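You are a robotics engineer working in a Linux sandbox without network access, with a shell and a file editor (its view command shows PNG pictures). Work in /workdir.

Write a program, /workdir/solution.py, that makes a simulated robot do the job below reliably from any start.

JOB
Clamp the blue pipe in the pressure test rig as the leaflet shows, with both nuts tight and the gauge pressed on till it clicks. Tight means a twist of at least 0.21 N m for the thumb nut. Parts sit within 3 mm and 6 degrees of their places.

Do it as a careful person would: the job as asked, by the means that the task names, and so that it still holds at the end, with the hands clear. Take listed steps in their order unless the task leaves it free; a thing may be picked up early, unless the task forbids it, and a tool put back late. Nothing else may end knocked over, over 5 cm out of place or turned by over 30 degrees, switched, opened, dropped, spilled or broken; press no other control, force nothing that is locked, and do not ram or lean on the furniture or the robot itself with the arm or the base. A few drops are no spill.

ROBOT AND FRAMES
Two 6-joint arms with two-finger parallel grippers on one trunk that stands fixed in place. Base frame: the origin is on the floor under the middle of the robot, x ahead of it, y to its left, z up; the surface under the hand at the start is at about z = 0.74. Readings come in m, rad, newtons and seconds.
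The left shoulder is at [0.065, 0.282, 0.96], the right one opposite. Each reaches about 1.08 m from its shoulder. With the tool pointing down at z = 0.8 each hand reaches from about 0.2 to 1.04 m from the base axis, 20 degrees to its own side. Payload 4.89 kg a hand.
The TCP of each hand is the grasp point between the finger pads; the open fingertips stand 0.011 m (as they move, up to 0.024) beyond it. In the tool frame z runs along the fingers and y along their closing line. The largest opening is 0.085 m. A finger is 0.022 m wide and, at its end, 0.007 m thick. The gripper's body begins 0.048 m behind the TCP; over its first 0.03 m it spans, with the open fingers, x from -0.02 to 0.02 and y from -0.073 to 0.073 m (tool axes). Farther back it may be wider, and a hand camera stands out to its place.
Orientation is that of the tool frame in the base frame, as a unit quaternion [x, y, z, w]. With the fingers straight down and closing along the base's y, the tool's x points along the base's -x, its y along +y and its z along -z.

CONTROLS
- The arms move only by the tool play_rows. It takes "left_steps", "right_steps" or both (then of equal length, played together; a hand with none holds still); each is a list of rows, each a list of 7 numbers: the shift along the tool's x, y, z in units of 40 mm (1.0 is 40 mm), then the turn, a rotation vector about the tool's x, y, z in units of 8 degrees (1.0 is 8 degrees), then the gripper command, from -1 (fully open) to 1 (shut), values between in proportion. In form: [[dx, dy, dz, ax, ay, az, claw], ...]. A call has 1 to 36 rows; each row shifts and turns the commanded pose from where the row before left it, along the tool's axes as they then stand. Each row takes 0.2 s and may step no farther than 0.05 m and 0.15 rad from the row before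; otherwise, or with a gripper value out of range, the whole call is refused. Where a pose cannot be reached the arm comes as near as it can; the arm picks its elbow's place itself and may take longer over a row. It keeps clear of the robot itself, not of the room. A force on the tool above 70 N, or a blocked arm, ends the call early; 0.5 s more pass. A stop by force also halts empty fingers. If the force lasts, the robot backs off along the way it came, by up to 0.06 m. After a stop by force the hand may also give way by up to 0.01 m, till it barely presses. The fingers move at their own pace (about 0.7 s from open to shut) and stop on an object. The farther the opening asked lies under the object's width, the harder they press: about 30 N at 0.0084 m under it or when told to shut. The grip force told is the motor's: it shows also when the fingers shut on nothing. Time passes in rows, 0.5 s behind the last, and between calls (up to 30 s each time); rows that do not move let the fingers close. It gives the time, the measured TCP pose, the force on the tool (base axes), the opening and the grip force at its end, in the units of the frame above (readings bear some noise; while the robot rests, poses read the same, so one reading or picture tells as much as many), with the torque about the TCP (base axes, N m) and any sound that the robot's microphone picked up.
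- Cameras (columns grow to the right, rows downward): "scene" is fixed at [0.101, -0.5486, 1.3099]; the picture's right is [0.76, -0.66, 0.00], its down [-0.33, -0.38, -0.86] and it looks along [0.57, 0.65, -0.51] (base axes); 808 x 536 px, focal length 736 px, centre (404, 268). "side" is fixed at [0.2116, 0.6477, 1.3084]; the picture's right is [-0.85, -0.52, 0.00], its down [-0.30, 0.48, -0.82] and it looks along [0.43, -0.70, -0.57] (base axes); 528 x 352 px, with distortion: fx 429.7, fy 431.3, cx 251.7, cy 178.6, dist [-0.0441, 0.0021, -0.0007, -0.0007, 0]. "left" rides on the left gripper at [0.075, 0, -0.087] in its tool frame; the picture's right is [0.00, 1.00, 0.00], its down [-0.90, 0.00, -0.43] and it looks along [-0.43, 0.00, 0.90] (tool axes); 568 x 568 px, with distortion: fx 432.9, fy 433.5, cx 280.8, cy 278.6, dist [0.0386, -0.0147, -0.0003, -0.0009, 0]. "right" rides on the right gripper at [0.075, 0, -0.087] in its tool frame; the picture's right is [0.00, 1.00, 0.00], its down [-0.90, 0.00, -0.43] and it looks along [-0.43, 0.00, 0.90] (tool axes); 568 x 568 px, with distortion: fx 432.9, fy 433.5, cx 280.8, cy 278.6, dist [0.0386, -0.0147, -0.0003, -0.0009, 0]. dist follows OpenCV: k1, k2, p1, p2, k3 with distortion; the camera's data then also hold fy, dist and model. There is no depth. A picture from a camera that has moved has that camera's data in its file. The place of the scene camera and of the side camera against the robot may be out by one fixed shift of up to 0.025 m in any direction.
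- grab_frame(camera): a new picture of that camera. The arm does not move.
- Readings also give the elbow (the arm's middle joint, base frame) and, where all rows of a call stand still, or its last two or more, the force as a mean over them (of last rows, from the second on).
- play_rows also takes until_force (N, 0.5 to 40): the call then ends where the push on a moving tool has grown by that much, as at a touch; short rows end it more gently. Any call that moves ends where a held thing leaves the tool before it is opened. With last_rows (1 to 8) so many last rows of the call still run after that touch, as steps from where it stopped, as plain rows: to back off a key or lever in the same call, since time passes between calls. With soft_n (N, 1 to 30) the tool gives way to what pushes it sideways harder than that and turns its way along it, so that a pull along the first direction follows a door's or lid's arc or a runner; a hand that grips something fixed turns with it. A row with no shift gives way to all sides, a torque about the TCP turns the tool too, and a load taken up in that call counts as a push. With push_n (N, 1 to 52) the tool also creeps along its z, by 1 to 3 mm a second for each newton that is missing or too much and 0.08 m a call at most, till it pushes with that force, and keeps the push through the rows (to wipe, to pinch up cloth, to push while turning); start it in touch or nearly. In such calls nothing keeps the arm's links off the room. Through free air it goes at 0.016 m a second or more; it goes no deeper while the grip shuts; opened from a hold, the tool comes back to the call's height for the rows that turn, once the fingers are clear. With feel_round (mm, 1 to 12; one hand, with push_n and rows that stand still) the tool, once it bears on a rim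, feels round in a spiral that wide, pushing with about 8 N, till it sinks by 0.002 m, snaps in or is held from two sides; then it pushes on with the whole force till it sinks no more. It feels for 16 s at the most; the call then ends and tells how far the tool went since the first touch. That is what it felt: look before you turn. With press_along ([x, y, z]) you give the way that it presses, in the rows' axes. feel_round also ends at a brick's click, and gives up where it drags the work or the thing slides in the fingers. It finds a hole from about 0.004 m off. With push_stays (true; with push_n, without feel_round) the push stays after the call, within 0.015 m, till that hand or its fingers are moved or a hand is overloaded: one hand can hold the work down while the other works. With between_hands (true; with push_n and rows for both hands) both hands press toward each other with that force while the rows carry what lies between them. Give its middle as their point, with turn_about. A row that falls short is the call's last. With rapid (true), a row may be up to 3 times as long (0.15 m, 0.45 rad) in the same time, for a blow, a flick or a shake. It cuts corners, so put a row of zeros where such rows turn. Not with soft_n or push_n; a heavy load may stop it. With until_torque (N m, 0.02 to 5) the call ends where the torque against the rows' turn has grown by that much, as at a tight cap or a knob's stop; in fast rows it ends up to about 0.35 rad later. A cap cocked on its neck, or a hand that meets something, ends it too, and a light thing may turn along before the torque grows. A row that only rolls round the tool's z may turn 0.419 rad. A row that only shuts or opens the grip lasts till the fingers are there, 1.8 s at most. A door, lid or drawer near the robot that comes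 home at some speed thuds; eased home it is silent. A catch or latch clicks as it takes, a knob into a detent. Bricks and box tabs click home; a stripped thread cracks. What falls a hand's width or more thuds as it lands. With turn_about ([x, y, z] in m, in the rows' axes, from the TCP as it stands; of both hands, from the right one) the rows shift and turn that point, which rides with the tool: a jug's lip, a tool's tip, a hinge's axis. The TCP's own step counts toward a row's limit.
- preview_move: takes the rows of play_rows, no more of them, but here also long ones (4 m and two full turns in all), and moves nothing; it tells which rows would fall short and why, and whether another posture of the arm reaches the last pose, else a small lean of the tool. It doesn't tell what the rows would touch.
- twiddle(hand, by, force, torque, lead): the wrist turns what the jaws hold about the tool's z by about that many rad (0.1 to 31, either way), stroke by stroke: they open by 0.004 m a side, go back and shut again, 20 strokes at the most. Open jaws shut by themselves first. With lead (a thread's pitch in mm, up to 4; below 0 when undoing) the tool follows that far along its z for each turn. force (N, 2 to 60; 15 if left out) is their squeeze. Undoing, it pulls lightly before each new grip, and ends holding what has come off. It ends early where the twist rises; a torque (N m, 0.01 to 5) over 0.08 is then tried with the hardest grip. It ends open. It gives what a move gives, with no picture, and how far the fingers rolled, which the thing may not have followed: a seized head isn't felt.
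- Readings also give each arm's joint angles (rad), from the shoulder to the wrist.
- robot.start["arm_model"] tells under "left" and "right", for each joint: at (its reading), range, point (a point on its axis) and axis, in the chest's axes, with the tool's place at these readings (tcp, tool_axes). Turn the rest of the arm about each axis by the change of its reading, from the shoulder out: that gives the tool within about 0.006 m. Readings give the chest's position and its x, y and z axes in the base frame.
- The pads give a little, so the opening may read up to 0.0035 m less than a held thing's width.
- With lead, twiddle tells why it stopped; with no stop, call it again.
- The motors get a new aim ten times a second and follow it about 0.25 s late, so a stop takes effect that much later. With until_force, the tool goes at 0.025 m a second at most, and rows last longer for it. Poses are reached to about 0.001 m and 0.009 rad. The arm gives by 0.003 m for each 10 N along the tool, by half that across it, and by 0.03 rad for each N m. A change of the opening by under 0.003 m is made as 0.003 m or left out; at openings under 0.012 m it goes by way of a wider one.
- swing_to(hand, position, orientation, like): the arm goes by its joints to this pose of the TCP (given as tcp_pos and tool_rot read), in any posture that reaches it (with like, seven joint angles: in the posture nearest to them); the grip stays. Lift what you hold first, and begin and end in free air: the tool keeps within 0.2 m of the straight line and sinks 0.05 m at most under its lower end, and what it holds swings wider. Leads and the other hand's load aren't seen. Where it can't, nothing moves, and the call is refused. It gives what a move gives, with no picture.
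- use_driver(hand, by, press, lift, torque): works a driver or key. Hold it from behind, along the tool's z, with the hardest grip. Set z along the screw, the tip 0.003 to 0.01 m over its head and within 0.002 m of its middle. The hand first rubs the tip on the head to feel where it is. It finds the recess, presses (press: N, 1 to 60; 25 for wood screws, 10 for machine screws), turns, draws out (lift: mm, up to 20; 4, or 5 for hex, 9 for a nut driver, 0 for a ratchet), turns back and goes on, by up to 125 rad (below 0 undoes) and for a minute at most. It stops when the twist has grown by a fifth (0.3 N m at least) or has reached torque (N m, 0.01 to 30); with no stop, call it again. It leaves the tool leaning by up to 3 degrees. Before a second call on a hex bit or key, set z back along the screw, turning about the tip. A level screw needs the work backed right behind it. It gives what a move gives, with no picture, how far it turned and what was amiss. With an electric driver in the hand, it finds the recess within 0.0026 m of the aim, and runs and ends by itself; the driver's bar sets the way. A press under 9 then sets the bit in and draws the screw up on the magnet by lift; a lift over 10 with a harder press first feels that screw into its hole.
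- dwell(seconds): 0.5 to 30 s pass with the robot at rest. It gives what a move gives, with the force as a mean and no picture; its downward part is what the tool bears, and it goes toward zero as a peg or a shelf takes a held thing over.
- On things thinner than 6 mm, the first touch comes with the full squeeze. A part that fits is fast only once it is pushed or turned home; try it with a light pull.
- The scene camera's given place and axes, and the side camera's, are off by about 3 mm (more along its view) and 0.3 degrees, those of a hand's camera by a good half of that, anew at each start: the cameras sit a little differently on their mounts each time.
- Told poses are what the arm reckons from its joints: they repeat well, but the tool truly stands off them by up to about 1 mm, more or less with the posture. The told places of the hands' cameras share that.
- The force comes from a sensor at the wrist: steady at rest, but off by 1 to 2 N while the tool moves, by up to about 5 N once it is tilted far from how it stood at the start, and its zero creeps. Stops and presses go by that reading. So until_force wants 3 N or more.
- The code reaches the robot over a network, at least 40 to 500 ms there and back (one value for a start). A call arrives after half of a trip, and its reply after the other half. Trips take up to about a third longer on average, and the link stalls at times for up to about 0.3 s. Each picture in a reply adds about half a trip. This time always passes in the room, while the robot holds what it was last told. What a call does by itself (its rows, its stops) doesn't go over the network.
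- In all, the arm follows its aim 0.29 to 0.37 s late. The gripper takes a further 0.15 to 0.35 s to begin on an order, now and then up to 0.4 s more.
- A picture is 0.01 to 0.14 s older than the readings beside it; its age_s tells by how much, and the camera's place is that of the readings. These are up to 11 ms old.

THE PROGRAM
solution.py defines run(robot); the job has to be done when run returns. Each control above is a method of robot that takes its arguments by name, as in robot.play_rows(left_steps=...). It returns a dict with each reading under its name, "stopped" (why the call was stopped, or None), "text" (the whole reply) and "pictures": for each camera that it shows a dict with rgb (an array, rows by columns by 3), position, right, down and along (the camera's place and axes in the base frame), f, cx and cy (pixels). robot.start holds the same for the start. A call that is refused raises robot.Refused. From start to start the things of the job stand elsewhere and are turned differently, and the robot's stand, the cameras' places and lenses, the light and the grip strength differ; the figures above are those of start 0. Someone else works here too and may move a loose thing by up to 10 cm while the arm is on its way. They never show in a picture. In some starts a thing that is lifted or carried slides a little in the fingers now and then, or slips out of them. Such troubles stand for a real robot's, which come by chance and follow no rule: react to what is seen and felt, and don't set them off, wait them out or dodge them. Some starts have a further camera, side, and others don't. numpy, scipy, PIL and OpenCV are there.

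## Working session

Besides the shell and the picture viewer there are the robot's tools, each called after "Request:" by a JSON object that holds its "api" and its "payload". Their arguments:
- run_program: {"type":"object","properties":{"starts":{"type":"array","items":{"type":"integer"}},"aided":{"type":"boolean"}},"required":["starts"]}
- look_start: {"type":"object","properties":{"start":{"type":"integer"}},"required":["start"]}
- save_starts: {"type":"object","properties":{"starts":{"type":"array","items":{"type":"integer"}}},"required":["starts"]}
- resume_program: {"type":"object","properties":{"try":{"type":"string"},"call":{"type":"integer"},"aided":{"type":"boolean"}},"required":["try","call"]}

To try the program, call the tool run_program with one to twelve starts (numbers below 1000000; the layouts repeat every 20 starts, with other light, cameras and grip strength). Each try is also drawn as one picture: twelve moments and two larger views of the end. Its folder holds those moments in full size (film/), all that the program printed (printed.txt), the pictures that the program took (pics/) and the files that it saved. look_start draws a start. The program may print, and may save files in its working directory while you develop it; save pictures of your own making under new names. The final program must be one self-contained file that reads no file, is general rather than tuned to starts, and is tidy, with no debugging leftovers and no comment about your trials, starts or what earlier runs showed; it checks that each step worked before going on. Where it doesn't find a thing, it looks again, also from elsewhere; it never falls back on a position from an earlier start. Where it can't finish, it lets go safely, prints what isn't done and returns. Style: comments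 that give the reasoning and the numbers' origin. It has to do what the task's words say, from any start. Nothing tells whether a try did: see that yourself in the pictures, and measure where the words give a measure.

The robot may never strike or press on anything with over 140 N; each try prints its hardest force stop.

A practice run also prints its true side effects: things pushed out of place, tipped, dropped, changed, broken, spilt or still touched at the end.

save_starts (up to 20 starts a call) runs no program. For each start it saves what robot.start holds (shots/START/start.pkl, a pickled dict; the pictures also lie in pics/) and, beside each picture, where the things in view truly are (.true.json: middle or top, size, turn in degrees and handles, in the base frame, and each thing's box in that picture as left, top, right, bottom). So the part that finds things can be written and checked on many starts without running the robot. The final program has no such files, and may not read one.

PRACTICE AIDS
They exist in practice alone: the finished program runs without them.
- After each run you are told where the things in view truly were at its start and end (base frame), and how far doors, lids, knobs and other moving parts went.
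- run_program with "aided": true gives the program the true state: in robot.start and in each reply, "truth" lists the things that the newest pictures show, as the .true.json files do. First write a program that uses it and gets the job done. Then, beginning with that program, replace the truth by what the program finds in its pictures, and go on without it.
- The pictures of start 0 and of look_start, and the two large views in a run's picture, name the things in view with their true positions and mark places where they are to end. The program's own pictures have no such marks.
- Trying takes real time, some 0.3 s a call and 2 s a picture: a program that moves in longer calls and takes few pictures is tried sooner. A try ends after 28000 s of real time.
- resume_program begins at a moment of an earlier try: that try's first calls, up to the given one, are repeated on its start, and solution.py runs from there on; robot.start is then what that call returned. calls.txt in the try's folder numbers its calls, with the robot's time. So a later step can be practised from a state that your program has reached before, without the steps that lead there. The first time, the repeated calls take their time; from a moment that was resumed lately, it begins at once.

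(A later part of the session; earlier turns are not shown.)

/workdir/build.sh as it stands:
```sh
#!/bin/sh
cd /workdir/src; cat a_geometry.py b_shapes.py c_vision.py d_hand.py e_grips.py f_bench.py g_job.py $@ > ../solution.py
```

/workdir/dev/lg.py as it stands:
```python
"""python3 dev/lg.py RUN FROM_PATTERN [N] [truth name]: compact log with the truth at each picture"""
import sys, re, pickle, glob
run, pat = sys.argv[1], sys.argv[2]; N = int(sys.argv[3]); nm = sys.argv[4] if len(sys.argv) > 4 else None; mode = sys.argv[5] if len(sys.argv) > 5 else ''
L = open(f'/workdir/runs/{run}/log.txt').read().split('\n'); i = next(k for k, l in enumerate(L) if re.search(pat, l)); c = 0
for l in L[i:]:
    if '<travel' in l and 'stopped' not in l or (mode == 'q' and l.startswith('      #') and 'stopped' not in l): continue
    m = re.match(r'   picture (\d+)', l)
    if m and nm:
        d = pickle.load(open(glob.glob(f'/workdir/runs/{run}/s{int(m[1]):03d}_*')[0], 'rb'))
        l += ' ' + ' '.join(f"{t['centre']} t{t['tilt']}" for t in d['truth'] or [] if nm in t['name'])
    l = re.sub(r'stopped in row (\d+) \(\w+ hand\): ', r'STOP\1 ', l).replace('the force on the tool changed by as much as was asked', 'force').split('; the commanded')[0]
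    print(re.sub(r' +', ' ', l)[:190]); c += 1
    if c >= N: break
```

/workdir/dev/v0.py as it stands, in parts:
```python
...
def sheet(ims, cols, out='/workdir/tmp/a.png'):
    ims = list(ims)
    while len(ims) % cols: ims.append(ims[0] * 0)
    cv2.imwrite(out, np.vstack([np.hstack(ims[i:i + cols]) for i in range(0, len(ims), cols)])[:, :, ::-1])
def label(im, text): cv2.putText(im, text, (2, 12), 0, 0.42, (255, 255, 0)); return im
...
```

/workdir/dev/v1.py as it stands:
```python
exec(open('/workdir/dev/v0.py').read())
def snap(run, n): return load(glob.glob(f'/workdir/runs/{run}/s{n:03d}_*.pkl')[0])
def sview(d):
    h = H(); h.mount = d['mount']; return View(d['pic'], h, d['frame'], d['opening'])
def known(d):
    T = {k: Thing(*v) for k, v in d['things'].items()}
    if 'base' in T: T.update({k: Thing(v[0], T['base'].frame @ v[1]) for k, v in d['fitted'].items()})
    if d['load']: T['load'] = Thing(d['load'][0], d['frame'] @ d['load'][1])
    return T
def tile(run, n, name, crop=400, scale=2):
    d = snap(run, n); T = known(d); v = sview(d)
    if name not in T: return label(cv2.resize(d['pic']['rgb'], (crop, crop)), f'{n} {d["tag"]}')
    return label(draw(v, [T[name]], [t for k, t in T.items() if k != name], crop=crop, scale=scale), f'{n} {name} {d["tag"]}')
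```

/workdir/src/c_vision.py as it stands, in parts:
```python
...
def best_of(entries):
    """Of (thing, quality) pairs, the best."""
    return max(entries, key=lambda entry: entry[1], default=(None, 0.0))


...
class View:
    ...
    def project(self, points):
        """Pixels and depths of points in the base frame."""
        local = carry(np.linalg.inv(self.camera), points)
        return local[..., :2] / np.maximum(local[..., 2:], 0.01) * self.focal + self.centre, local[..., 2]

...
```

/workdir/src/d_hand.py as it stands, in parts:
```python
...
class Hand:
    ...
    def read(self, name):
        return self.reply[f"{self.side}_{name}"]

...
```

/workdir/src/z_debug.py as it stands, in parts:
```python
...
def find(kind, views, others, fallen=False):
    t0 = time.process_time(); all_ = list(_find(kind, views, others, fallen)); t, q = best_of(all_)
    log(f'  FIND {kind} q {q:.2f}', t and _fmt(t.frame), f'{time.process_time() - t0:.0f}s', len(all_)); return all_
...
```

Request:
{"api": "run_program", "payload": {"starts": [0,2,3,4,5,7,8,9], "aided": true}}

```text
start 0: the program ran to its end; ended at 639 s after 343 calls; force stops 0; side effects: none; picture: runs/033_start0/film.png
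truly, at the start (base frame, m): pipe test base middle [0.544, 0.098, 0.83], turned 160.0 degrees; seal ring middle [0.486, 0.263, 0.745], turned 151.0 degrees; water pipe middle [0.695, 0.104, 0.795], turned -138.0 degrees; end plug middle [0.688, 0.241, 0.766], turned -34.0 degrees; clamp bar middle [0.721, -0.089, 0.746], turned 105.0 degrees; thumb nut middle [0.417, -0.093, 0.747], turned 143.0 degrees; thumb nut middle [0.638, -0.109, 0.747], turned 129.0 degrees; pressure gauge middle [0.768, -0.223, 0.765], turned 143.0 degrees; gauge holder middle [0.66, -0.26, 0.751], turned -90.0 degrees; pellet jar middle [0.95, 0.45, 0.787], turned -89.0 degrees; leaflet middle [0.914, 0.06, 0.873], turned -91.0 degrees; retain box middle [0.93, 0.61, 0.777], turned -96.0 degrees
truly, at the end (base frame, m): pipe test base middle [0.544, 0.098, 0.83], turned 160.0 degrees; seal ring middle [0.544, 0.098, 0.763], turned -63.0 degrees; water pipe middle [0.597, 0.067, 0.813], turned -153.0 degrees; end plug middle [0.688, 0.241, 0.766], turned -34.0 degrees; clamp bar middle [0.721, -0.089, 0.746], turned 105.0 degrees; thumb nut middle [0.417, -0.093, 0.747], turned 143.0 degrees; thumb nut middle [0.638, -0.109, 0.747], turned 129.0 degrees; pressure gauge middle [0.768, -0.223, 0.765], turned 143.0 degrees
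 left direct False thing tilt 46 hand [0.5386 0.0933 0.8185] yaw -58 tilt 0.0 pitch -0 opening 0.022 room 0.002 bonus -0.006
Trying again: the fingers met something on their way round the ring.
PLAN ring left direct False thing tilt 51 hand [0.5446 0.0929 0.8195] yaw -171 tilt 0.0 pitch -0 opening 0.022 room 0.003 bonus -0.003
Trying again: the fingers did not shut on the ring.
  CAUGHT ring q 0.23 [0.5431 0.106  0.7741] yaw -86 tilt 36.8
PLAN ring left direct False thing tilt 43 hand [0.5472 0.1015 0.8169] yaw -164 tilt 0.0 pitch -0 opening 0.022 room 0.003 bonus -0.003
DROP pipe from [-28.   0. 205.] -> [-60.  11.  73.] t0
The pipe fell out of the fingers.
Trying again: the pipe has slipped.
  CAUGHT pipe q 0.07 [0.5485 0.0948 0.7744] yaw 160 tilt 2.0
  CAUGHT pipe q 0.09 [0.5433 0.1018 0.7951] yaw 160 tilt 2.6
PLAN pipe left direct False thing tilt 0 hand [0.6005 0.0651 0.8339] yaw -42 tilt 15.0 pitch 15 opening 0.069 room 0.003 bonus 0.007
Trying again: the pipe is not where it was.
PLAN pipe left direct False thing tilt 0 hand [0.6002 0.0651 0.8339] yaw -37 tilt 15.0 pitch 15 opening 0.069 room 0.002 bonus 0.007
Trying again: the pipe is not where it was.
PLAN pipe left direct False thing tilt 0 hand [0.6005 0.0653 0.8339] yaw -34 tilt 15.0 pitch 15 opening 0.069 room 0.003 bonus 0.007
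Trying again: the pipe is not where it was.
PLAN pipe left direct False thing tilt 0 hand [0.6003 0.0649 0.8339] yaw -41 tilt 15.0 pitch 15 opening 0.069 room 0.003 bonus 0.007
Trying again: the pipe is not where it was.
PLAN pipe left direct False thing tilt 0 hand [0.6003 0.0653 0.8339] yaw -35 tilt 15.0 pitch 15 opening 0.069 room 0.002 bonus 0.007
Trying again: the pipe is not where it was.
PLAN pipe left direct False thing tilt 0 hand [0.6001 0.0651 0.8339] yaw -45 tilt 15.0 pitch 15 opening 0.069 room 0.003 bonus 0.007
Trying again: the pipe is not where it was.
PLAN pipe left direct False thing tilt 0 hand [0.6006 0.0655 0.8339] yaw -33 tilt 15.0 pitch 15 opening 0.069 room 0.003 bonus 0.007
Trying again: the pipe is not where it was.
PLAN pipe left direct False thing tilt 0 hand [0.6005 0.0652 0.8339] yaw -37 tilt 15.0 pitch 15 opening 0.069 room 0.003 bonus 0.007
Trying again: the pipe is not where it was.
PLAN pipe left direct False thing tilt 0 hand [0.6006 0.0654 0.8339] yaw -35 tilt 15.0 pitch 15 opening 0.069 room 0.002 bonus 0.007
Trying again: the pipe is not where it was.
Stopped: ten tries went wrong. Not done: fit the pipe, fit the plug.
turns cpu 97

start 2: the program ran to its end; ended at 564 s after 325 calls; force stops 0; side effects: rig pipe was dropped, not set down; rig plug was dropped, not set down; picture: runs/033_start2/film.png
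truly, at the start (base frame, m): pipe test base middle [0.356, -0.051, 0.83], turned -111.0 degrees; seal ring middle [0.459, 0.386, 0.745], turned -108.0 degrees; water pipe middle [0.525, 0.291, 0.795], turned 38.0 degrees; end plug middle [0.585, 0.094, 0.766], turned -134.0 degrees; clamp bar middle [0.695, -0.11, 0.746], turned 110.0 degrees; thumb nut middle [0.586, 0.166, 0.747], turned -105.0 degrees; thumb nut middle [0.589, -0.279, 0.747], turned 28.0 degrees; pressure gauge middle [0.555, -0.028, 0.765], turned 82.0 degrees; gauge holder middle [0.61, -0.21, 0.751], turned -90.0 degrees; leaflet middle [0.835, 0.197, 0.873], turned -85.0 degrees
truly, at the end (base frame, m): pipe test base middle [0.356, -0.051, 0.83], turned -111.0 degrees; seal ring middle [0.356, -0.052, 0.763], turned 97.0 degrees; water pipe middle [0.355, -0.051, 0.823], turned -59.0 degrees; end plug middle [0.355, -0.051, 0.89], turned -96.0 degrees; clamp bar middle [0.689, -0.111, 0.746], turned 105.0 degrees; thumb nut middle [0.586, 0.166, 0.747], turned -105.0 degrees; thumb nut middle [0.589, -0.279, 0.747], turned 28.0 degrees; pressure gauge middle [0.555, -0.028, 0.765], turned 82.0 degrees
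DROP ring from [ -0.   0. 124.] -> [-16.  16.  39.] t42
The ring fell out of the fingers.
Trying again: the ring has slipped.
  CAUGHT ring q 0.06 [ 0.3585 -0.0502  0.7941] yaw -111 tilt 12.9
PLAN ring left direct False thing tilt 41 hand [ 0.3658 -0.0538  0.8162] yaw -75 tilt 0.0 pitch -0 opening 0.022 room 0.005 bonus -0.006
  CAUGHT ring q 0.66 [ 0.356  -0.0517  0.7724] yaw -106 tilt 8.7
DROP pipe from [ 18.  18. 204.] -> [-61. 284.  25.] t90
The pipe fell out of the fingers.
Trying again: the pipe has slipped.
  CAUGHT pipe q 0.05 [ 0.3605 -0.0481  0.7665] yaw -111 tilt 0.6
  CAUGHT pipe q 0.00 [ 0.3558 -0.0511  0.768 ] yaw -111 tilt 0.0
PLAN pipe right direct False thing tilt 90 hand [ 0.6502 -0.1252  0.7734] yaw 102 tilt 36.0 pitch -36 opening 0.069 room 0.002 bonus 0.012
DROP plug from [-22.  14. 205.] -> [-159.  108.   26.] t0
The plug fell out of the fingers.
Trying again: the plug has slipped.
  CAUGHT plug q 0.00 [ 0.3492 -0.0529  0.861 ] yaw -112 tilt 16.9
  CAUGHT plug q 0.00 [ 0.3558 -0.0517  0.864 ] yaw -111 tilt 0.0
The pipe is clamped, both nuts are tight and the gauge has clicked on.
turns cpu 33

start 3: the program ran to its end; ended at 696 s after 359 calls; force stops 0; side effects: none; picture: runs/033_start3/film.png
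truly, at the start (base frame, m): pipe test base middle [0.627, -0.067, 0.83], turned -155.0 degrees; seal ring middle [0.714, 0.205, 0.745], turned -12.0 degrees; water pipe middle [0.514, 0.137, 0.795], turned 59.0 degrees; end plug middle [0.712, 0.356, 0.766], turned 28.0 degrees; clamp bar middle [0.419, -0.077, 0.746], turned 56.0 degrees; thumb nut middle [0.731, -0.268, 0.747], turned -147.0 degrees; thumb nut middle [0.617, -0.375, 0.747], turned 110.0 degrees; pressure gauge middle [0.637, -0.189, 0.765], turned 1.0 degrees; gauge holder middle [0.66, -0.31, 0.751], turned -90.0 degrees; leaflet middle [0.876, 0.051, 0.873], turned -94.0 degrees
truly, at the end (base frame, m): pipe test base middle [0.627, -0.067, 0.83], turned -155.0 degrees; seal ring middle [0.627, -0.067, 0.763], turned 108.0 degrees; water pipe middle [0.627, -0.067, 0.823], turned 69.0 degrees; end plug middle [0.712, 0.356, 0.766], turned 28.0 degrees; clamp bar middle [0.419, -0.077, 0.746], turned 56.0 degrees; thumb nut middle [0.731, -0.268, 0.747], turned -147.0 degrees; thumb nut middle [0.617, -0.375, 0.747], turned 110.0 degrees; pressure gauge middle [0.637, -0.189, 0.765], turned 1.0 degrees; gauge holder middle [0.66, -0.31, 0.751], turned -90.0 degrees
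DROP ring from [-12.  -1. 205.] -> [-13. -47.  20.] t35
The ring fell out of the fingers.
Trying again: the ring has slipped.
  CAUGHT ring q 0.02 [ 0.6248 -0.0637  0.7729] yaw -155 tilt 5.7
DROP pipe from [  0.   0. 181.] -> [-0.  1. 83.] t0
  CAUGHT pipe q 0.34 [ 0.626  -0.0656  0.8079] yaw -20 tilt 0.4
  CAUGHT pipe q 0.01 [ 0.6235 -0.0679  0.7693] yaw -20 tilt 2.2
  CAUGHT pipe q 0.00 [ 0.6265 -0.0662  0.768 ] yaw -20 tilt 0.0
  CAUGHT pipe q 0.00 [ 0.6265 -0.0662  0.768 ] yaw -20 tilt 0.0
Trying again: the fingers did not shut on the pipe.
  CAUGHT pipe q 0.09 [ 0.6247 -0.0647  0.8348] yaw -5 tilt 2.0
  CAUGHT pipe q 0.00 [ 0.6226 -0.066   0.8079] yaw -5 tilt 0.4
  CAUGHT pipe q 0.17 [ 0.6258 -0.0655  0.8142] yaw -5 tilt 1.2
Trying again: the fingers did not shut on the pipe.
Trying again: the fingers met something on their way round the pipe.
Stopped: the pipe is nowhere to be seen. Not done: fit the pipe, fit the plug.
turns cpu 41

start 4: the program ran to its end; ended at 634 s after 306 calls; force stops 0; side effects: none; picture: runs/033_start4/film.png
truly, at the start (base frame, m): pipe test base middle [0.631, 0.023, 0.83], turned 103.0 degrees; seal ring middle [0.661, 0.34, 0.745], turned -122.0 degrees; water pipe middle [0.605, 0.226, 0.795], turned 76.0 degrees; end plug middle [0.427, 0.235, 0.766], turned -83.0 degrees; clamp bar middle [0.52, -0.321, 0.746], turned 139.0 degrees; thumb nut middle [0.545, -0.097, 0.747], turned 66.0 degrees; thumb nut middle [0.764, -0.408, 0.747], turned -67.0 degrees; pressure gauge middle [0.668, -0.179, 0.765], turned -18.0 degrees; gauge holder middle [0.66, -0.31, 0.751], turned -90.0 degrees
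truly, at the end (base frame, m): pipe test base middle [0.631, 0.023, 0.83], turned 103.0 degrees; seal ring middle [0.63, 0.024, 0.763], turned 42.0 degrees; water pipe middle [0.631, 0.024, 0.823], turned 180.0 degrees; end plug middle [0.631, 0.024, 0.89], turned -102.0 degrees; clamp bar middle [0.52, -0.321, 0.746], turned 139.0 degrees; thumb nut middle [0.545, -0.097, 0.747], turned 66.0 degrees; thumb nut middle [0.764, -0.408, 0.747], turned -67.0 degrees; pressure gauge middle [0.668, -0.179, 0.765], turned -18.0 degrees; gauge holder middle [0.66, -0.31, 0.751], turned -90.0 degrees
DROP ring from [ 28.   2. 204.] -> [14. 10. 40.] t136
The ring fell out of the fingers.
Trying again: the ring has slipped.
  CAUGHT ring q 0.07 [0.6329 0.0224 0.7904] yaw -77 tilt 4.8
PLAN ring left direct False thing tilt 44 hand [0.6344 0.0237 0.8181] yaw 60 tilt 0.0 pitch -0 opening 0.022 room 0.005 bonus -0.003
Trying again: the fingers did not shut on the ring.
PLAN ring left direct False thing tilt 42 hand [0.6399 0.0224 0.8171] yaw -119 tilt 0.0 pitch 0 opening 0.022 room 0.003 bonus -0.003
Trying again: the fingers did not shut on the ring.
Trying again: the right arm was stopped: out of reach.
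DROP pipe from [  9.   9. 205.] -> [ 0. 95. 25.] t90
The pipe fell out of the fingers.
Trying again: the pipe has slipped.
  CAUGHT pipe q 0.07 [0.6311 0.0234 0.7861] yaw -77 tilt 0.8
  CAUGHT pipe q 0.09 [0.6269 0.0224 0.778 ] yaw -77 tilt 3.7
PLAN pipe left direct False thing tilt 90 hand [0.7454 0.0307 0.7747] yaw -35 tilt 0.0 pitch 0 opening 0.069 room 0.020 bonus 0.012
PLAN pipe left direct False thing tilt 90 hand [ 0.4443 -0.005   0.7731] yaw -60 tilt 36.0 pitch -36 opening 0.069 room 0.085 bonus 0.012
DROP plug from [  4.   7. 205.] -> [ -1.  -1. 150.] t0
  SLID plug [ -6.1  -0.1 -12.1] -0.0
  LOWER plug left 10.5
  SLID plug [  0.6  -0.2 -12.4] -0.0
The pipe is clamped, both nuts are tight and the gauge has clicked on.
turns cpu 31

start 5: the program ran to its end; ended at 476 s after 262 calls; force stops 0; side effects: none; picture: runs/033_start5/film.png
truly, at the start (base frame, m): pipe test base middle [0.488, 0.1, 0.83], turned -76.0 degrees; seal ring middle [0.456, 0.297, 0.745], turned 6.0 degrees; water pipe middle [0.657, 0.257, 0.795], turned 153.0 degrees; end plug middle [0.712, 0.415, 0.766], turned -78.0 degrees; clamp bar middle [0.467, -0.033, 0.746], turned -10.0 degrees; thumb nut middle [0.594, 0.0, 0.747], turned 60.0 degrees; thumb nut middle [0.674, 0.016, 0.747], turned -171.0 degrees; pressure gauge middle [0.498, -0.187, 0.765], turned 145.0 degrees; gauge holder middle [0.61, -0.26, 0.751], turned -90.0 degrees; leaflet middle [0.841, 0.054, 0.873], turned -94.0 degrees
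truly, at the end (base frame, m): pipe test base middle [0.488, 0.1, 0.83], turned -76.0 degrees; seal ring middle [0.489, 0.1, 0.763], turned -86.0 degrees; water pipe middle [0.488, 0.1, 0.823], turned 135.0 degrees; end plug middle [0.489, 0.101, 0.89], turned -109.0 degrees; clamp bar middle [0.467, -0.033, 0.746], turned -10.0 degrees; thumb nut middle [0.594, 0.0, 0.747], turned 60.0 degrees; thumb nut middle [0.674, 0.016, 0.747], turned -172.0 degrees; pressure gauge middle [0.498, -0.187, 0.765], turned 145.0 degrees
DROP ring from [  0.   0. 190.] -> [ -67. -174.    5.] t180
The ring fell out of the fingers.
Trying again: the ring has slipped.
  CAUGHT ring q 0.00 [0.4867 0.0996 0.7917] yaw 104 tilt 4.7
  CAUGHT ring q 0.02 [0.4896 0.1036 0.767 ] yaw 104 tilt 6.1
  SLID ring [ 1.6 -0.2 -5.6] 0.0
  CAUGHT ring q 0.70 [0.4886 0.0995 0.7742] yaw -71 tilt 6.1
The pipe fell out of the fingers.
Trying again: the left arm was stopped: the held thing left the tool.
The pipe fell out of the fingers.
Trying again: the left arm was stopped: the held thing left the tool.
  SLID pipe [ -1.3  -0.4 -13.1] 0.0
  LOWER pipe left 6.2
  SLID pipe [-0.9 -0.  -4.3] -0.0
DROP plug from [  0.  -0. 168.] -> [ -0.   0. 150.] t0
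  LOWER plug left 23.4
  SLID plug [ -1.   -0.3 -21.9] -0.0
The pipe is clamped, both nuts are tight and the gauge has clicked on.
turns cpu 26

start 7: the program ran to its end; ended at 569 s after 296 calls; force stops 0; side effects: rig pipe is still touched; picture: runs/033_start7/film.png
truly, at the start (base frame, m): pipe test base middle [0.401, 0.049, 0.83], turned -164.0 degrees; seal ring middle [0.524, 0.269, 0.745], turned -50.0 degrees; water pipe middle [0.614, 0.201, 0.795], turned -74.0 degrees; end plug middle [0.569, 0.018, 0.766], turned 112.0 degrees; clamp bar middle [0.549, -0.134, 0.746], turned -63.0 degrees; thumb nut middle [0.523, 0.168, 0.747], turned 16.0 degrees; thumb nut middle [0.6, 0.126, 0.747], turned 62.0 degrees; pressure gauge middle [0.354, -0.071, 0.765], turned 124.0 degrees; gauge holder middle [0.61, -0.26, 0.751], turned -90.0 degrees; pellet jar middle [0.9, 0.45, 0.787], turned -89.0 degrees; leaflet middle [0.849, -0.013, 0.873], turned -87.0 degrees
truly, at the end (base frame, m): pipe test base middle [0.401, 0.049, 0.83], turned -164.0 degrees; seal ring middle [0.401, 0.05, 0.763], turned -60.0 degrees; water pipe middle [0.449, 0.52, 1.036], turned -63.0 degrees; end plug middle [0.569, 0.018, 0.766], turned 112.0 degrees; clamp bar middle [0.549, -0.134, 0.746], turned -63.0 degrees; thumb nut middle [0.523, 0.168, 0.747], turned 16.0 degrees; thumb nut middle [0.6, 0.126, 0.747], turned 62.0 degrees; pressure gauge middle [0.354, -0.071, 0.765], turned 124.0 degrees
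Trying again: the ring is not where it was.
  SLID ring [ 1.1 -0.8 -4. ] 0.0
DROP ring from [-11.  -0. 203.] -> [ -4. -46.  22.] t44
The ring fell out of the fingers.
Trying again: the ring has slipped.
  CAUGHT ring q 0.03 [0.3999 0.0523 0.7778] yaw -164 tilt 5.6
PLAN ring left direct False thing tilt 44 hand [0.4094 0.0914 0.7959] yaw 71 tilt 20.0 pitch 20 opening 0.022 room 0.005 bonus -0.005
Trying again: the ring is not where it was.
DROP pipe from [  0.  -0. 152.] -> [ 0. -0. 83.] t0
  CAUGHT pipe q 0.28 [0.4014 0.0515 0.7988] yaw -29 tilt 1.4
  CAUGHT pipe q 0.00 [0.4014 0.0497 0.768 ] yaw -29 tilt 0.0
  CAUGHT pipe q 0.00 [0.4014 0.0497 0.768 ] yaw -29 tilt 0.0
Trying again: the pipe is not where it was.
  CAUGHT pipe q 0.02 [0.402  0.052  0.7957] yaw 46 tilt 3.3
  CAUGHT pipe q 0.00 [0.4014 0.0515 0.7988] yaw 46 tilt 1.4
  CAUGHT pipe q 0.00 [0.4014 0.0515 0.7988] yaw 46 tilt 1.4
  CAUGHT pipe q 0.00 [0.4014 0.0515 0.7988] yaw 46 tilt 1.4
  CAUGHT pipe q 0.00 [0.4014 0.0515 0.7988] yaw 46 tilt 1.4
  CAUGHT pipe q 0.00 [0.4014 0.0515 0.7988] yaw 46 tilt 1.4
Stopped: the pipe is nowhere to be seen. Not done: fit the pipe, fit the plug.
turns cpu 40

start 8: the program ran to its end; ended at 1922 s after 932 calls; force stops 1, the hardest at 70 N; side effects: none; picture: runs/033_start8/film.png
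truly, at the start (base frame, m): pipe test base middle [0.683, 0.124, 0.83], turned -99.0 degrees; seal ring middle [0.634, 0.259, 0.745], turned -152.0 degrees; water pipe middle [0.443, -0.009, 0.795], turned -99.0 degrees; end plug middle [0.575, 0.116, 0.766], turned -82.0 degrees; clamp bar middle [0.542, -0.017, 0.746], turned 102.0 degrees; thumb nut middle [0.436, -0.091, 0.747], turned 53.0 degrees; thumb nut middle [0.607, -0.168, 0.747], turned -120.0 degrees; pressure gauge middle [0.743, -0.193, 0.765], turned -144.0 degrees; gauge holder middle [0.66, -0.26, 0.751], turned -90.0 degrees; leaflet middle [0.9, 0.101, 0.873], turned -88.0 degrees
truly, at the end (base frame, m): pipe test base middle [0.683, 0.124, 0.83], turned -99.0 degrees; seal ring middle [0.116, -0.201, 0.072], turned -174.0 degrees; water pipe middle [0.443, -0.009, 0.795], turned -99.0 degrees; end plug middle [0.575, 0.116, 0.766], turned -82.0 degrees; clamp bar middle [0.542, -0.017, 0.746], turned 102.0 degrees; thumb nut middle [0.436, -0.091, 0.747], turned 53.0 degrees; thumb nut middle [0.607, -0.168, 0.747], turned -120.0 degrees; pressure gauge middle [0.743, -0.193, 0.765], turned -144.0 degrees
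.7837] yaw -17 tilt 64.8
  CAUGHT ring q 0.22 [ 1.0418 -0.3984  0.7858] yaw -20 tilt 60.6
  CAUGHT ring q 0.10 [ 1.0425 -0.3975  0.792 ] yaw -25 tilt 50.4
  CAUGHT ring q 0.00 [ 1.0437 -0.3982  0.7774] yaw -17 tilt 64.6
  CAUGHT ring q 0.00 [ 1.0437 -0.3982  0.7774] yaw -17 tilt 64.6
  CAUGHT ring q 0.00 [ 1.0437 -0.3982  0.7774] yaw -17 tilt 64.6
  CAUGHT ring q 0.00 [ 1.0437 -0.3982  0.7774] yaw -17 tilt 64.6
  CAUGHT ring q 0.00 [ 1.0437 -0.3982  0.7774] yaw -17 tilt 64.6
PLAN ring right direct False thing tilt 71 hand [ 0.353  -0.7072  0.8084] yaw -45 tilt 0.0 pitch 0 opening 0.022 room 0.454 bonus -0.001
Trying again: the ring is not where it was.
  CAUGHT ring q 0.11 [ 0.3467 -0.7141  0.8096] yaw 108 tilt 69.5
  CAUGHT ring q 0.26 [ 0.3479 -0.7086  0.7734] yaw 106 tilt 71.4
  CAUGHT ring q 0.53 [ 0.3466 -0.7075  0.7633] yaw 106 tilt 70.9
  CAUGHT ring q 0.00 [ 0.3464 -0.7092  0.7648] yaw 106 tilt 71.1
  CAUGHT ring q 0.00 [ 0.3464 -0.7092  0.7648] yaw 106 tilt 71.1
  CAUGHT ring q 0.00 [ 0.3464 -0.7092  0.7648] yaw 106 tilt 71.1
PLAN ring right direct False thing tilt 71 hand [ 0.3542 -0.7095  0.8084] yaw -48 tilt 0.0 pitch 0 opening 0.022 room 0.455 bonus -0.001
Trying again: the ring is not where it was.
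  CAUGHT ring q 0.11 [ 0.3463 -0.7155  0.8087] yaw 93 tilt 70.1
  CAUGHT ring q 0.26 [ 0.3479 -0.7061  0.7768] yaw 93 tilt 72.9
  CAUGHT ring q 0.38 [ 0.3491 -0.7115  0.7714] yaw 93 tilt 71.7
  CAUGHT ring q 0.00 [ 0.3469 -0.7114  0.765 ] yaw 93 tilt 71.2
  CAUGHT ring q 0.00 [ 0.3469 -0.7114  0.765 ] yaw 93 tilt 71.2
  CAUGHT ring q 0.00 [ 0.3469 -0.7114  0.765 ] yaw 93 tilt 71.2
  CAUGHT ring q 0.00 [ 0.3469 -0.7114  0.765 ] yaw 93 tilt 71.2
  CAUGHT ring q 0.00 [ 0.3469 -0.7114  0.765 ] yaw 93 tilt 71.2
  CAUGHT ring q 0.00 [ 0.3469 -0.7114  0.765 ] yaw 93 tilt 71.2
  CAUGHT ring q 0.00 [ 0.3469 -0.7114  0.765 ] yaw 93 tilt 71.2
  CAUGHT ring q 0.00 [ 0.3469 -0.7114  0.765 ] yaw 93 tilt 71.2
  CAUGHT ring q 0.00 [ 0.3469 -0.7114  0.765 ] yaw 93 tilt 71.2
  CAUGHT ring q 0.00 [ 0.3469 -0.7114  0.765 ] yaw 93 tilt 71.2
  CAUGHT ring q 0.00 [ 0.3469 -0.7114  0.765 ] yaw 93 tilt 71.2
  CAUGHT ring q 0.00 [ 0.3469 -0.7114  0.765 ] yaw 93 tilt 71.2
  CAUGHT ring q 0.00 [ 0.3469 -0.7114  0.765 ] yaw 93 tilt 71.2
  CAUGHT ring q 0.00 [ 0.3469 -0.7114  0.765 ] yaw 93 tilt 71.2
  CAUGHT ring q 0.00 [ 0.3469 -0.7114  0.765 ] yaw 93 tilt 71.2
Stopped: the ring lies where no hand can take it. Not done: fit the ring, fit the pipe, fit the plug.
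turns cpu 220

start 9: the program ran to its end; ended at 511 s after 259 calls; force stops 6, the hardest at 108 N; side effects: rig seal on the floor; picture: runs/033_start9/film.png
truly, at the start (base frame, m): pipe test base middle [0.461, -0.138, 0.83], turned 125.0 degrees; seal ring middle [0.522, 0.07, 0.745], turned -95.0 degrees; water pipe middle [0.662, 0.2, 0.795], turned -121.0 degrees; end plug middle [0.609, -0.057, 0.766], turned -23.0 degrees; clamp bar middle [0.595, -0.239, 0.746], turned -82.0 degrees; thumb nut middle [0.44, -0.379, 0.747], turned -179.0 degrees; thumb nut middle [0.58, -0.126, 0.747], turned 179.0 degrees; pressure gauge middle [0.71, -0.45, 0.765], turned 63.0 degrees; gauge holder middle [0.61, -0.41, 0.751], turned -90.0 degrees; leaflet middle [0.834, -0.123, 0.873], turned -82.0 degrees
truly, at the end (base frame, m): pipe test base middle [0.461, -0.138, 0.83], turned 125.0 degrees; seal ring middle [-1.642, 0.776, 0.005], turned -32.0 degrees; water pipe middle [0.662, 0.2, 0.795], turned -121.0 degrees; end plug middle [0.609, -0.057, 0.766], turned -23.0 degrees; clamp bar middle [0.595, -0.239, 0.746], turned -82.0 degrees; thumb nut middle [0.44, -0.379, 0.747], turned -179.0 degrees; thumb nut middle [0.58, -0.126, 0.747], turned 179.0 degrees; pressure gauge middle [0.71, -0.45, 0.765], turned 63.0 degrees; gauge holder middle [0.61, -0.41, 0.751], turned -90.0 degrees
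 [ 534. -752. -701.] t93
The ring fell out of the fingers.
Trying again: the ring has slipped.
  CAUGHT ring q 0.00 [ 0.4591 -0.136   0.7883] yaw 125 tilt 8.2
  CAUGHT ring q 0.07 [ 0.4604 -0.1371  0.7615] yaw 125 tilt 2.8
  CAUGHT ring q 0.00 [ 0.4593 -0.137   0.758 ] yaw 125 tilt 0.0
  CAUGHT ring q 0.00 [ 0.4593 -0.137   0.758 ] yaw 125 tilt 0.0
Trying again: the left arm was stopped: the arm was blocked.
Trying again: the right arm was stopped: the arm was blocked (hand on something outside).
PLAN ring left direct False thing tilt 70 hand [0.9879 0.2106 0.8073] yaw -61 tilt 20.0 pitch -20 opening 0.022 room 0.126 bonus -0.000
Trying again: the left arm was stopped: the force on the tool passed its limit at 88 N (the readings are from after the stop).
PLAN ring left direct False thing tilt 71 hand [0.9877 0.2138 0.8073] yaw -61 tilt 20.0 pitch -20 opening 0.022 room 0.129 bonus -0.000
Trying again: the left arm was stopped: the force on the tool passed its limit at 108 N (the readings are from after the stop).
  CAUGHT ring q 0.57 [0.9962 0.2111 0.7576] yaw -137 tilt 70.4
PLAN ring left direct False thing tilt 70 hand [0.99   0.2139 0.8005] yaw -61 tilt 20.0 pitch -20 opening 0.022 room 0.129 bonus -0.000
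Trying again: the left arm was stopped: the arm was blocked.
  CAUGHT ring q 0.57 [0.9973 0.2094 0.7542] yaw -137 tilt 70.4
PLAN ring left direct False thing tilt 70 hand [0.9912 0.2123 0.7971] yaw -62 tilt 20.0 pitch -20 opening 0.022 room 0.128 bonus -0.000
Trying again: the left arm was stopped: the force on the tool passed its limit at 78 N (the readings are from after the stop).
PLAN ring left direct False thing tilt 71 hand [0.9861 0.2228 0.8071] yaw -41 tilt 20.0 pitch -20 opening 0.022 room 0.121 bonus -0.001
Trying again: the left arm was stopped: the force on the tool passed its limit at 70 N (the readings are from after the stop).
PLAN ring left direct False thing tilt 71 hand [0.9851 0.2248 0.8071] yaw -40 tilt 20.0 pitch -20 opening 0.022 room 0.122 bonus -0.001
Trying again: the left arm was stopped: the force on the tool passed its limit at 70 N (the readings are from after the stop).
PLAN ring left direct False thing tilt 71 hand [0.9854 0.2256 0.8071] yaw -40 tilt 20.0 pitch -20 opening 0.022 room 0.123 bonus -0.001
Trying again: the left arm was stopped: the force on the tool passed its limit at 70 N (the readings are from after the stop).
Stopped: ten tries went wrong. Not done: fit the ring, fit the pipe, fit the plug.
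turns cpu 52
```

```bash
cd /workdir && python3 dev/lg.py 033_start9 "DROP" 400 ring q | grep -v CAUGHT | cut -c1-200 | head -90; grep -n "blocked\|passed its limit" runs/033_start9/log.txt | cut -c1-220 | head; grep -n "DROP" runs/033_start8/log.txt
```

```text
DROP ring from [-16. -1. 205.] -> [ 534. -752. -701.] t93
 picture 16 check_load-put_on [-1.642, 0.776, 0.005] t180
 HELD ring q 0.04 was 0.01 [ 1.9 0. -1.1] -0.0
The ring fell out of the fingers.
Trying again: the ring has slipped.
 picture 17 look_down-locate [-1.642, 0.776, 0.005] t180
 CONFIRM base True q 0.93 [ 0.4593 -0.1377 0.74 ] yaw 125 tilt 0.0 [-0. -0.7 0. ]
 picture 18 look_down-locate [-1.642, 0.776, 0.005] t180
 CONFIRM base True q 0.85 [ 0.4594 -0.1378 0.74 ] yaw 125 tilt 0.0 [ 0.1 -0.2 0. ]
 picture 19 look_down-locate [-1.642, 0.776, 0.005] t180
 CONFIRM ring False q 0.00 [ 0.4593 -0.137 0.758 ] yaw 125 tilt 0.0 [0. 0. 0.]
 picture 20 look_down-locate [-1.642, 0.776, 0.005] t180
 CONFIRM ring False q 0.00 [ 0.4593 -0.137 0.758 ] yaw 125 tilt 0.0 [0. 0. 0.]
 picture 21 look_down-locate [-1.642, 0.776, 0.005] t180
 CONFIRM ring False q 0.00 [ 0.4593 -0.137 0.758 ] yaw 125 tilt 0.0 [0. 0. 0.]
 FIND ring q 0.16 [ 0.4959 -0.1764 0.74 ] yaw -153 tilt 0.0 0s 1
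 picture 22 look_down-locate [-1.642, 0.776, 0.005] t180
 FIND ring q 0.00 None 0s 0
 picture 23 look_down-locate [-1.642, 0.776, 0.005] t180
 FIND ring q 0.61 [ 0.1665 -0.0565 0.7644] yaw 177 tilt 74.2 0s 1
 picture 24 look_down-locate [-1.642, 0.776, 0.005] t180
 picture 25 look_down-locate [-1.642, 0.776, 0.005] t180
 picture 26 look_down-locate [-1.642, 0.776, 0.005] t180
 FIND ring q 0.00 None 0s 0
 picture 27 look_down-locate [-1.642, 0.776, 0.005] t180
 FIND ring q 0.23 [ 1.0181 -0.462 0.7644] yaw -133 tilt 62.9 0s 1
 picture 28 look_down-locate [-1.642, 0.776, 0.005] t180
 FIND ring q 0.19 [0.9105 0.3614 0.7666] yaw -97 tilt 73.1 1s 5
 picture 29 look_down-locate [-1.642, 0.776, 0.005] t180
 FIND ring q 0.28 [0.6182 0.6058 0.7678] yaw -36 tilt 89.9 1s 4
 picture 30 look_down-use [-1.642, 0.776, 0.005] t180
 picture 31 look_down-use [-1.642, 0.776, 0.005] t180
 picture 32 look_down-use [-1.642, 0.776, 0.005] t180
 picture 33 look_down-locate [-1.642, 0.776, 0.005] t180
 picture 34 look_down-locate [-1.642, 0.776, 0.005] t180
 picture 35 look_down-locate [-1.642, 0.776, 0.005] t180
 FIND ring q 0.24 [0.6924 0.714 0.7613] yaw -23 tilt 63.8 2s 5
 picture 36 look_down-locate [-1.642, 0.776, 0.005] t180
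 FIND ring q 0.00 None 0s 0
 picture 37 look_down-locate [-1.642, 0.776, 0.005] t180
 FIND ring q 0.00 None 0s 0
 picture 38 look_down-locate [-1.642, 0.776, 0.005] t180
 FIND ring q 0.74 [1.0158 0.0315 0.7614] yaw -33 tilt 52.0 0s 3
 picture 39 look_down-locate [-1.642, 0.776, 0.005] t180
 picture 40 look_down-locate [-1.642, 0.776, 0.005] t180
 picture 41 look_down-locate [-1.642, 0.776, 0.005] t180
 FIND ring q 0.42 [0.9501 0.4444 0.7658] yaw 57 tilt 77.8 4s 15
 #109 207.6 l move<go<travel [0.9155 0.4456 0.9925] yaw 10 tilt 0.2 F [0.9, -0.5, -0.4] Tz 0.01 w 0.0852 0.1 the left wrist leant on something, up to 35 N stops so far: 1 STOP2 the arm was b
Trying again: the left arm was stopped: the arm was blocked.
 picture 42 look_down-locate [-1.642, 0.776, 0.005] t180
 CONFIRM base True q 0.92 [ 0.461 -0.1375 0.74 ] yaw 125 tilt 0.0 [0.6 0.2 0. ]
 picture 43 look_down-locate [-1.642, 0.776, 0.005] t180
 CONFIRM base True q 0.90 [ 0.4608 -0.1377 0.74 ] yaw 125 tilt 0.0 [-0.2 -0.2 0. ]
 picture 44 look_down-locate [-1.642, 0.776, 0.005] t180
 FIND ring q 0.22 [ 0.7518 -0.2435 0.8313] yaw 52 tilt 69.6 0s 1
 picture 45 look_down-locate [-1.642, 0.776, 0.005] t180
 FIND ring q 0.01 [0.9289 0.2783 0.74 ] yaw 172 tilt 0.0 0s 1
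 picture 46 look_down-locate [-1.642, 0.776, 0.005] t180
 FIND ring q 0.37 [ 1.0153 -0.4604 0.7642] yaw -144 tilt 58.8 0s 2
 picture 47 look_down-locate [-1.642, 0.776, 0.005] t180
 picture 48 look_down-locate [-1.642, 0.776, 0.005] t180
 #127 240.9 r move<go<travel [ 0.9148 -0.4557 0.9779] yaw 40 tilt 0.7 F [0.3, 0.1, 0.0] Tz -0.03 w 0.0852 0.1 the right wrist leant on something, up to 84 N hardest press of base, trunk or a
Trying again: the right arm was stopped: the arm was blocked (hand on something outside).
 picture 49 look_down-locate [-1.642, 0.776, 0.005] t180
 CONFIRM base True q 0.92 [ 0.4592 -0.1381 0.74 ] yaw 125 tilt 0.0 [-1.6 -0.3 0. ]
 picture 50 look_down-locate [-1.642, 0.776, 0.005] t180
 CONFIRM base True q 0.79 [ 0.4592 -0.1379 0.74 ] yaw 125 tilt 0.0 [0. 0.2 0. ]
 picture 51 look_down-locate [-1.642, 0.776, 0.005] t180
 FIND ring q 0.04 [ 0.7565 -0.238 0.8061] yaw -120 tilt 0.0 0s 1
 picture 52 look_down-locate [-1.642, 0.776, 0.005] t180
 FIND ring q 0.31 [0.882 0.2593 0.763 ] yaw 73 tilt 57.3 1s 4
 picture 53 look_down-locate [-1.642, 0.776, 0.005] t180
 picture 54 look_down-locate [-1.642, 0.776, 0.005] t180
 picture 55 look_down-locate [-1.642, 0.776, 0.005] t180
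 FIND ring q 0.37 [0.9975 0.1783 0.7647] yaw 112 tilt 67.2 2s 8
 picture 56 look_down-locate [-1.642, 0.776, 0.005] t180
 picture 57 look_down-locate [-1.642, 0.776, 0.005] t180
 picture 58 look_down-locate [-1.642, 0.776, 0.005] t180
 FIND ring q 0.48 [0.994 0.2078 0.7644] yaw -137 tilt 70.4 3s 10
PLAN ring left direct False thing tilt 70 hand [0.9879 0.2106 0.8073] yaw -61 tilt 20.0 pitch -20 opening 0.022 room 0.126 bonus -0.000
 #152 299.0 l move<go<travel [0.9484 0.2058 0.9728] yaw -67 tilt 16.2 F [0.2, -0.5, -1.1] Tz 0.04 w 0.0204 1.5 hardest press of base, trunk or arm so far: 84 N stops so far: 3, the hardest a
Trying again: the left arm was stopped: the force on the tool passed its limit at 88 N (the readings are from after the stop).
 picture 59 look_down-locate [-1.642, 0.776, 0.005] t180
 CONFIRM base True q 0.92 [ 0.4605 -0.1374 0.74 ] yaw 125 tilt 0.0 [1.3 0.4 0. ]
 picture 60 look_down-locate [-1.642, 0.776, 0.005] t180
 CONFIRM base True q 0.87 [ 0.4608 -0.1378 0.74 ] yaw 125 tilt 0.0 [ 0.4 -0.4 0. ]
 picture 61 look_down-locate [-1.642, 0.776, 0.005] t180
 CONFIRM ring False q 0.03 [0.994 0.2078 0.7644] yaw -137 tilt 70.4 [0. 0. 0.]
 picture 62 look_down-locate [-1.642, 0.776, 0.005] t180
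 CONFIRM ring True q 0.67 [0.9938 0.2105 0.7643] yaw -138 tilt 71.2 [-0.2 2.7 -0.1]
151:      #109  207.6 l move<go<travel [0.9155 0.4456 0.9925] yaw 10 tilt 0.2 F [0.9, -0.5, -0.4] Tz 0.01 w 0.0852 0.1 the left wrist leant on something, up to 35 N stops so far: 1 stopped in row 2 (left hand): the arm w
152:Trying again: the left arm was stopped: the arm was blocked.
175:      #127  240.9 r move<go<travel [ 0.9148 -0.4557  0.9779] yaw 40 tilt 0.7 F [0.3, 0.1, 0.0] Tz -0.03 w 0.0852 0.1 the right wrist leant on something, up to 84 N hardest press of base, trunk or arm so far: 84 N sto
176:Trying again: the right arm was stopped: the arm was blocked (hand on something outside).
208:      #152  299.0 l move<go<travel [0.9484 0.2058 0.9728] yaw -67 tilt 16.2 F [0.2, -0.5, -1.1] Tz 0.04 w 0.0204 1.5 hardest press of base, trunk or arm so far: 84 N stops so far: 3, the hardest at 88 N stopped in ro
209:Trying again: the left arm was stopped: the force on the tool passed its limit at 88 N (the readings are from after the stop).
232:      #169  330.2 l move<go<travel [0.949  0.2195 0.9831] yaw -66 tilt 15.9 F [-0.1, 0.6, 0.7] Tz 0.02 w 0.02 1.7 the left wrist leant on something, up to 9 N hardest press of base, trunk or arm so far: 84 N stops so
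233:Trying again: the left arm was stopped: the force on the tool passed its limit at 108 N (the readings are from after the stop).
258:      #186  366.7 l move<go<travel [0.9253 0.2285 0.9733] yaw -74 tilt 8.8 F [1.1, 0.0, -0.1] Tz 0.02 w 0.0224 0.1 the left wrist leant on something, up to 49 N hardest press of base, trunk or arm so far: 84 N stops 
259:Trying again: the left arm was stopped: the arm was blocked.
77:DROP ring from [-19.  -2. 207.] -> [-18.  -2. 212.] t0
```

View /workdir/runs/033_start9/film.png

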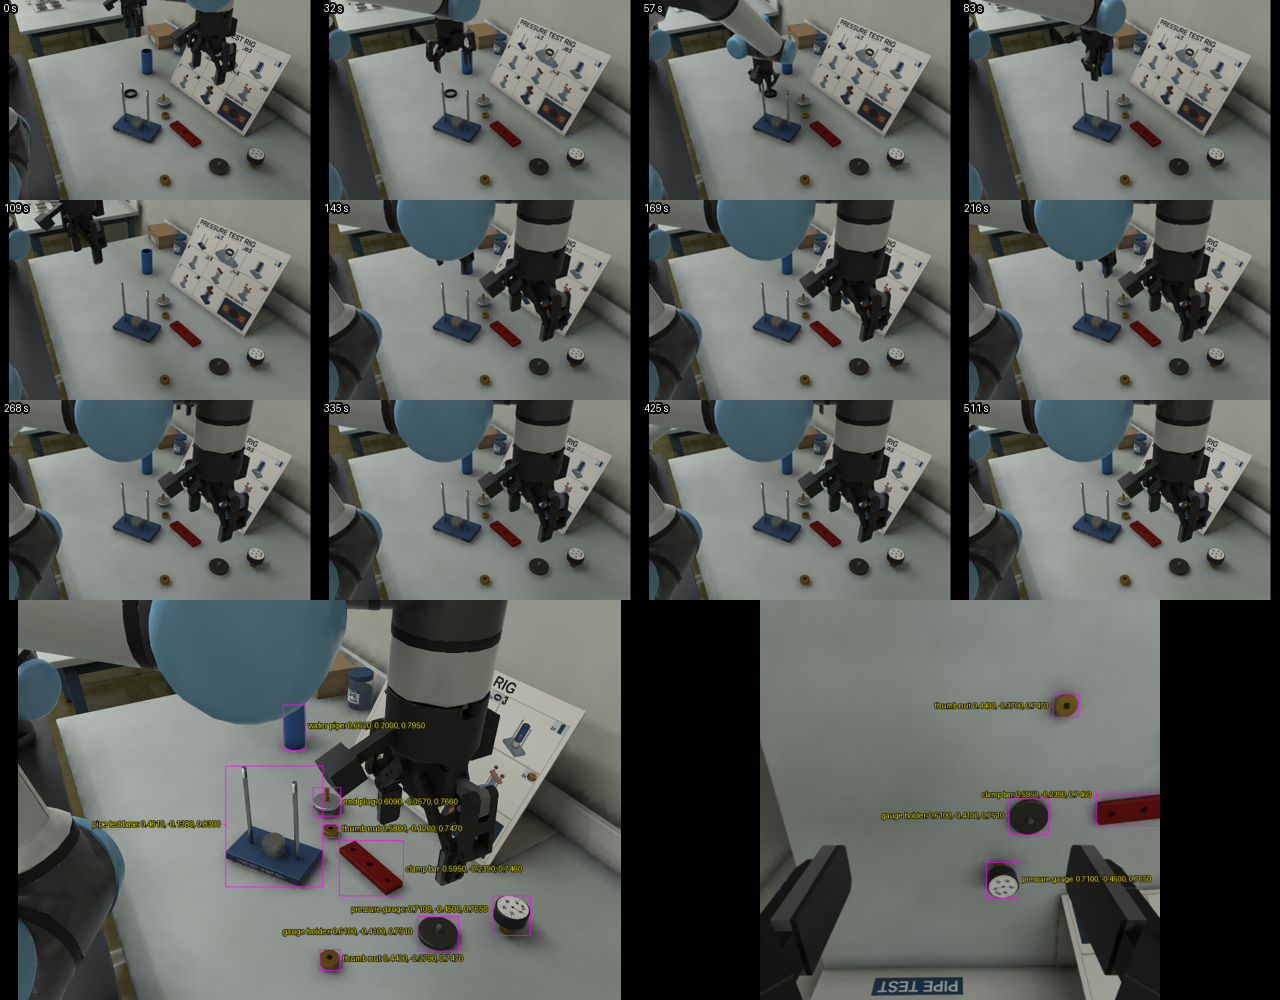

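```bash
cd /workdir && ./build.sh && cat dev/v0.py && cat > /tmp/t.py <<'E'
exec(open('/workdir/dev/v1.py').read())
ims=[]
for run,n in [('033_start9',23),('033_start9',27),('033_start9',29),('033_start9',38),('033_start9',41),('033_start9',58),('033_start9',44),('033_start9',62)]:
    d=snap(run,n); v=sview(d); T=known(d); T.pop('ring',None)
    t,q=best_of(find('ring',[v],list(T.values()),True))
    im=d['pic']['rgb'].copy()
    if t is not None:
        for p in v.project(t.skin)[0]: cv2.circle(im,tuple(int(x) for x in p),1,(255,0,0),-1)
    ims.append(label(cv2.resize(im,(400,400)),f'{n} q{q:.2f}'))
sheet(ims,4)
E
python3 /tmp/t.py
```

```text
import sys, pickle, glob, time, numpy as np, cv2
np.set_printoptions(precision=2, suppress=True, linewidth=200)
for f in ['a_geometry', 'b_shapes', 'c_vision']:
    exec(compile(open(f'/workdir/src/{f}.py').read(), f, 'exec'))
NAMES = {'pipe test base': 'base', 'seal ring': 'ring', 'water pipe': 'pipe', 'end plug': 'plug', 'clamp bar': 'bar', 'thumb nut': 'nut',
         'pressure gauge': 'gauge', 'gauge holder': 'holder', 'leaflet': 'leaflet', 'pellet jar': 'jar', 'retain box': 'box'}
def load(f): return pickle.load(open(f, 'rb'))
def truths(d):
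    return [(NAMES[t['name']], pose(t['centre'][:2] + [t['foot_top_z'][0]], np.radians(t['yaw'])), t) for t in d['truth'] if t['name'] in NAMES]
NOMINAL = np.eye(4); NOMINAL[:3, :3] = np.c_[(0, 1, 0), (.9026, 0, .4305), (.4305, 0, -.9026)]; NOMINAL[:3, 3] = (-.075, 0, .087)
NOMINAL[:3, :3] = Rotation.from_matrix(NOMINAL[:3, :3]).as_matrix()
class H:
    def __init__(s): s.mount = NOMINAL.copy()
def told(p):
    C = np.eye(4); C[:3, :3] = Rotation.from_matrix(np.c_[p['right'], p['down'], p['along']]).as_matrix(); C[:3, 3] = p['position']; return C
def view(d, hand, use_told=False):
    frame = told(d['pic']) @ np.linalg.inv(NOMINAL) if use_told else d['frame']
    return View(d['pic'], hand, frame, d['last'][d['side'] + '_grip_width'])
def files(s, pat='*', run='015'): return sorted(glob.glob(f'/workdir/runs/{run}_start{s}/s[0-9]*_{pat}.pkl'))
def draw(v, things, others=(), span=3, scale=2, crop=None, gamma=.7):
    im = (255 * np.clip(v.rgb / 1.5, 0, 1) ** gamma).astype('uint8')
    im = cv2.resize(im, None, fx=scale, fy=scale, interpolation=cv2.INTER_CUBIC); P = []
    for t in things:
        local, n, found, sure = v.edges(t, [o for o in list(others) + list(things) if o is not t], span)
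        px = v.project(carry(t.frame, local))[0]; P.append(px)
        for a, b, s in zip(px, found, sure):
            ok = s > .3 and np.linalg.norm(a - b) < 1.5
            cv2.circle(im, tuple(np.round(((a + .5) * scale - .5) * 16).astype(int)), 16, (0, 255, 0) if ok else (255, 0, 255), -1, cv2.LINE_AA, 4)
    if crop:
        c = v.project(carry(things[0].frame, np.array([0, 0, things[0].solids[-1].high / 2])))[0] * scale
        im = cv2.getRectSubPix(im, (crop, crop), tuple(map(float, c)))
    return im
def sheet(ims, cols, out='/workdir/tmp/a.png'):
    ims = list(ims)
    while len(ims) % cols: ims.append(ims[0] * 0)
    cv2.imwrite(out, np.vstack([np.hstack(ims[i:i + cols]) for i in range(0, len(ims), cols)])[:, :, ::-1])
def label(im, text): cv2.putText(im, text, (2, 12), 0, 0.42, (255, 255, 0)); return im
def calibrated(s, run='015'):
    """Hands with mounts fitted on the pads and the rig; the rig's pose by hand."""
    hands, bases = {}, {}
    rigs = [load(f) for f in files(s, 'rig', run)]
    for side in ('left', 'right'):
        h = hands[side] = H()
        for d in [d for d in map(load, files(s, 'survey', run)[:6]) if d['side'] == side][:1]:
            v = view(d, h); v.fingers = [Solid(ANY, 24, 60, (20, 30), (0, sg * 60)) for sg in (-1, 1)]
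            fit(Thing('pads', v.frame), [v], [], FIXED, (24, 12, 6, 3, 3), freedom((2, 2, 2)))
        ds = [d for d in rigs if d['side'] == side][:3]
        if ds:
            things = [Thing(k_, F) for k_, F, t in truths(ds[0]) if k_ in SHAPES]
            base = [t for t in things if t.kind == 'base'][0]; others = [t for t in things if t is not base]
            h.before = h.mount.copy(); h.views = [view(d, h) for d in ds]; h.others = others; h.true = base
            bases[side] = fit(base, h.views, others, spans=(8, 4, 3, 3), mounting=freedom((.05, .05, .05), (.2, .2, .2)))
    return hands, bases
```

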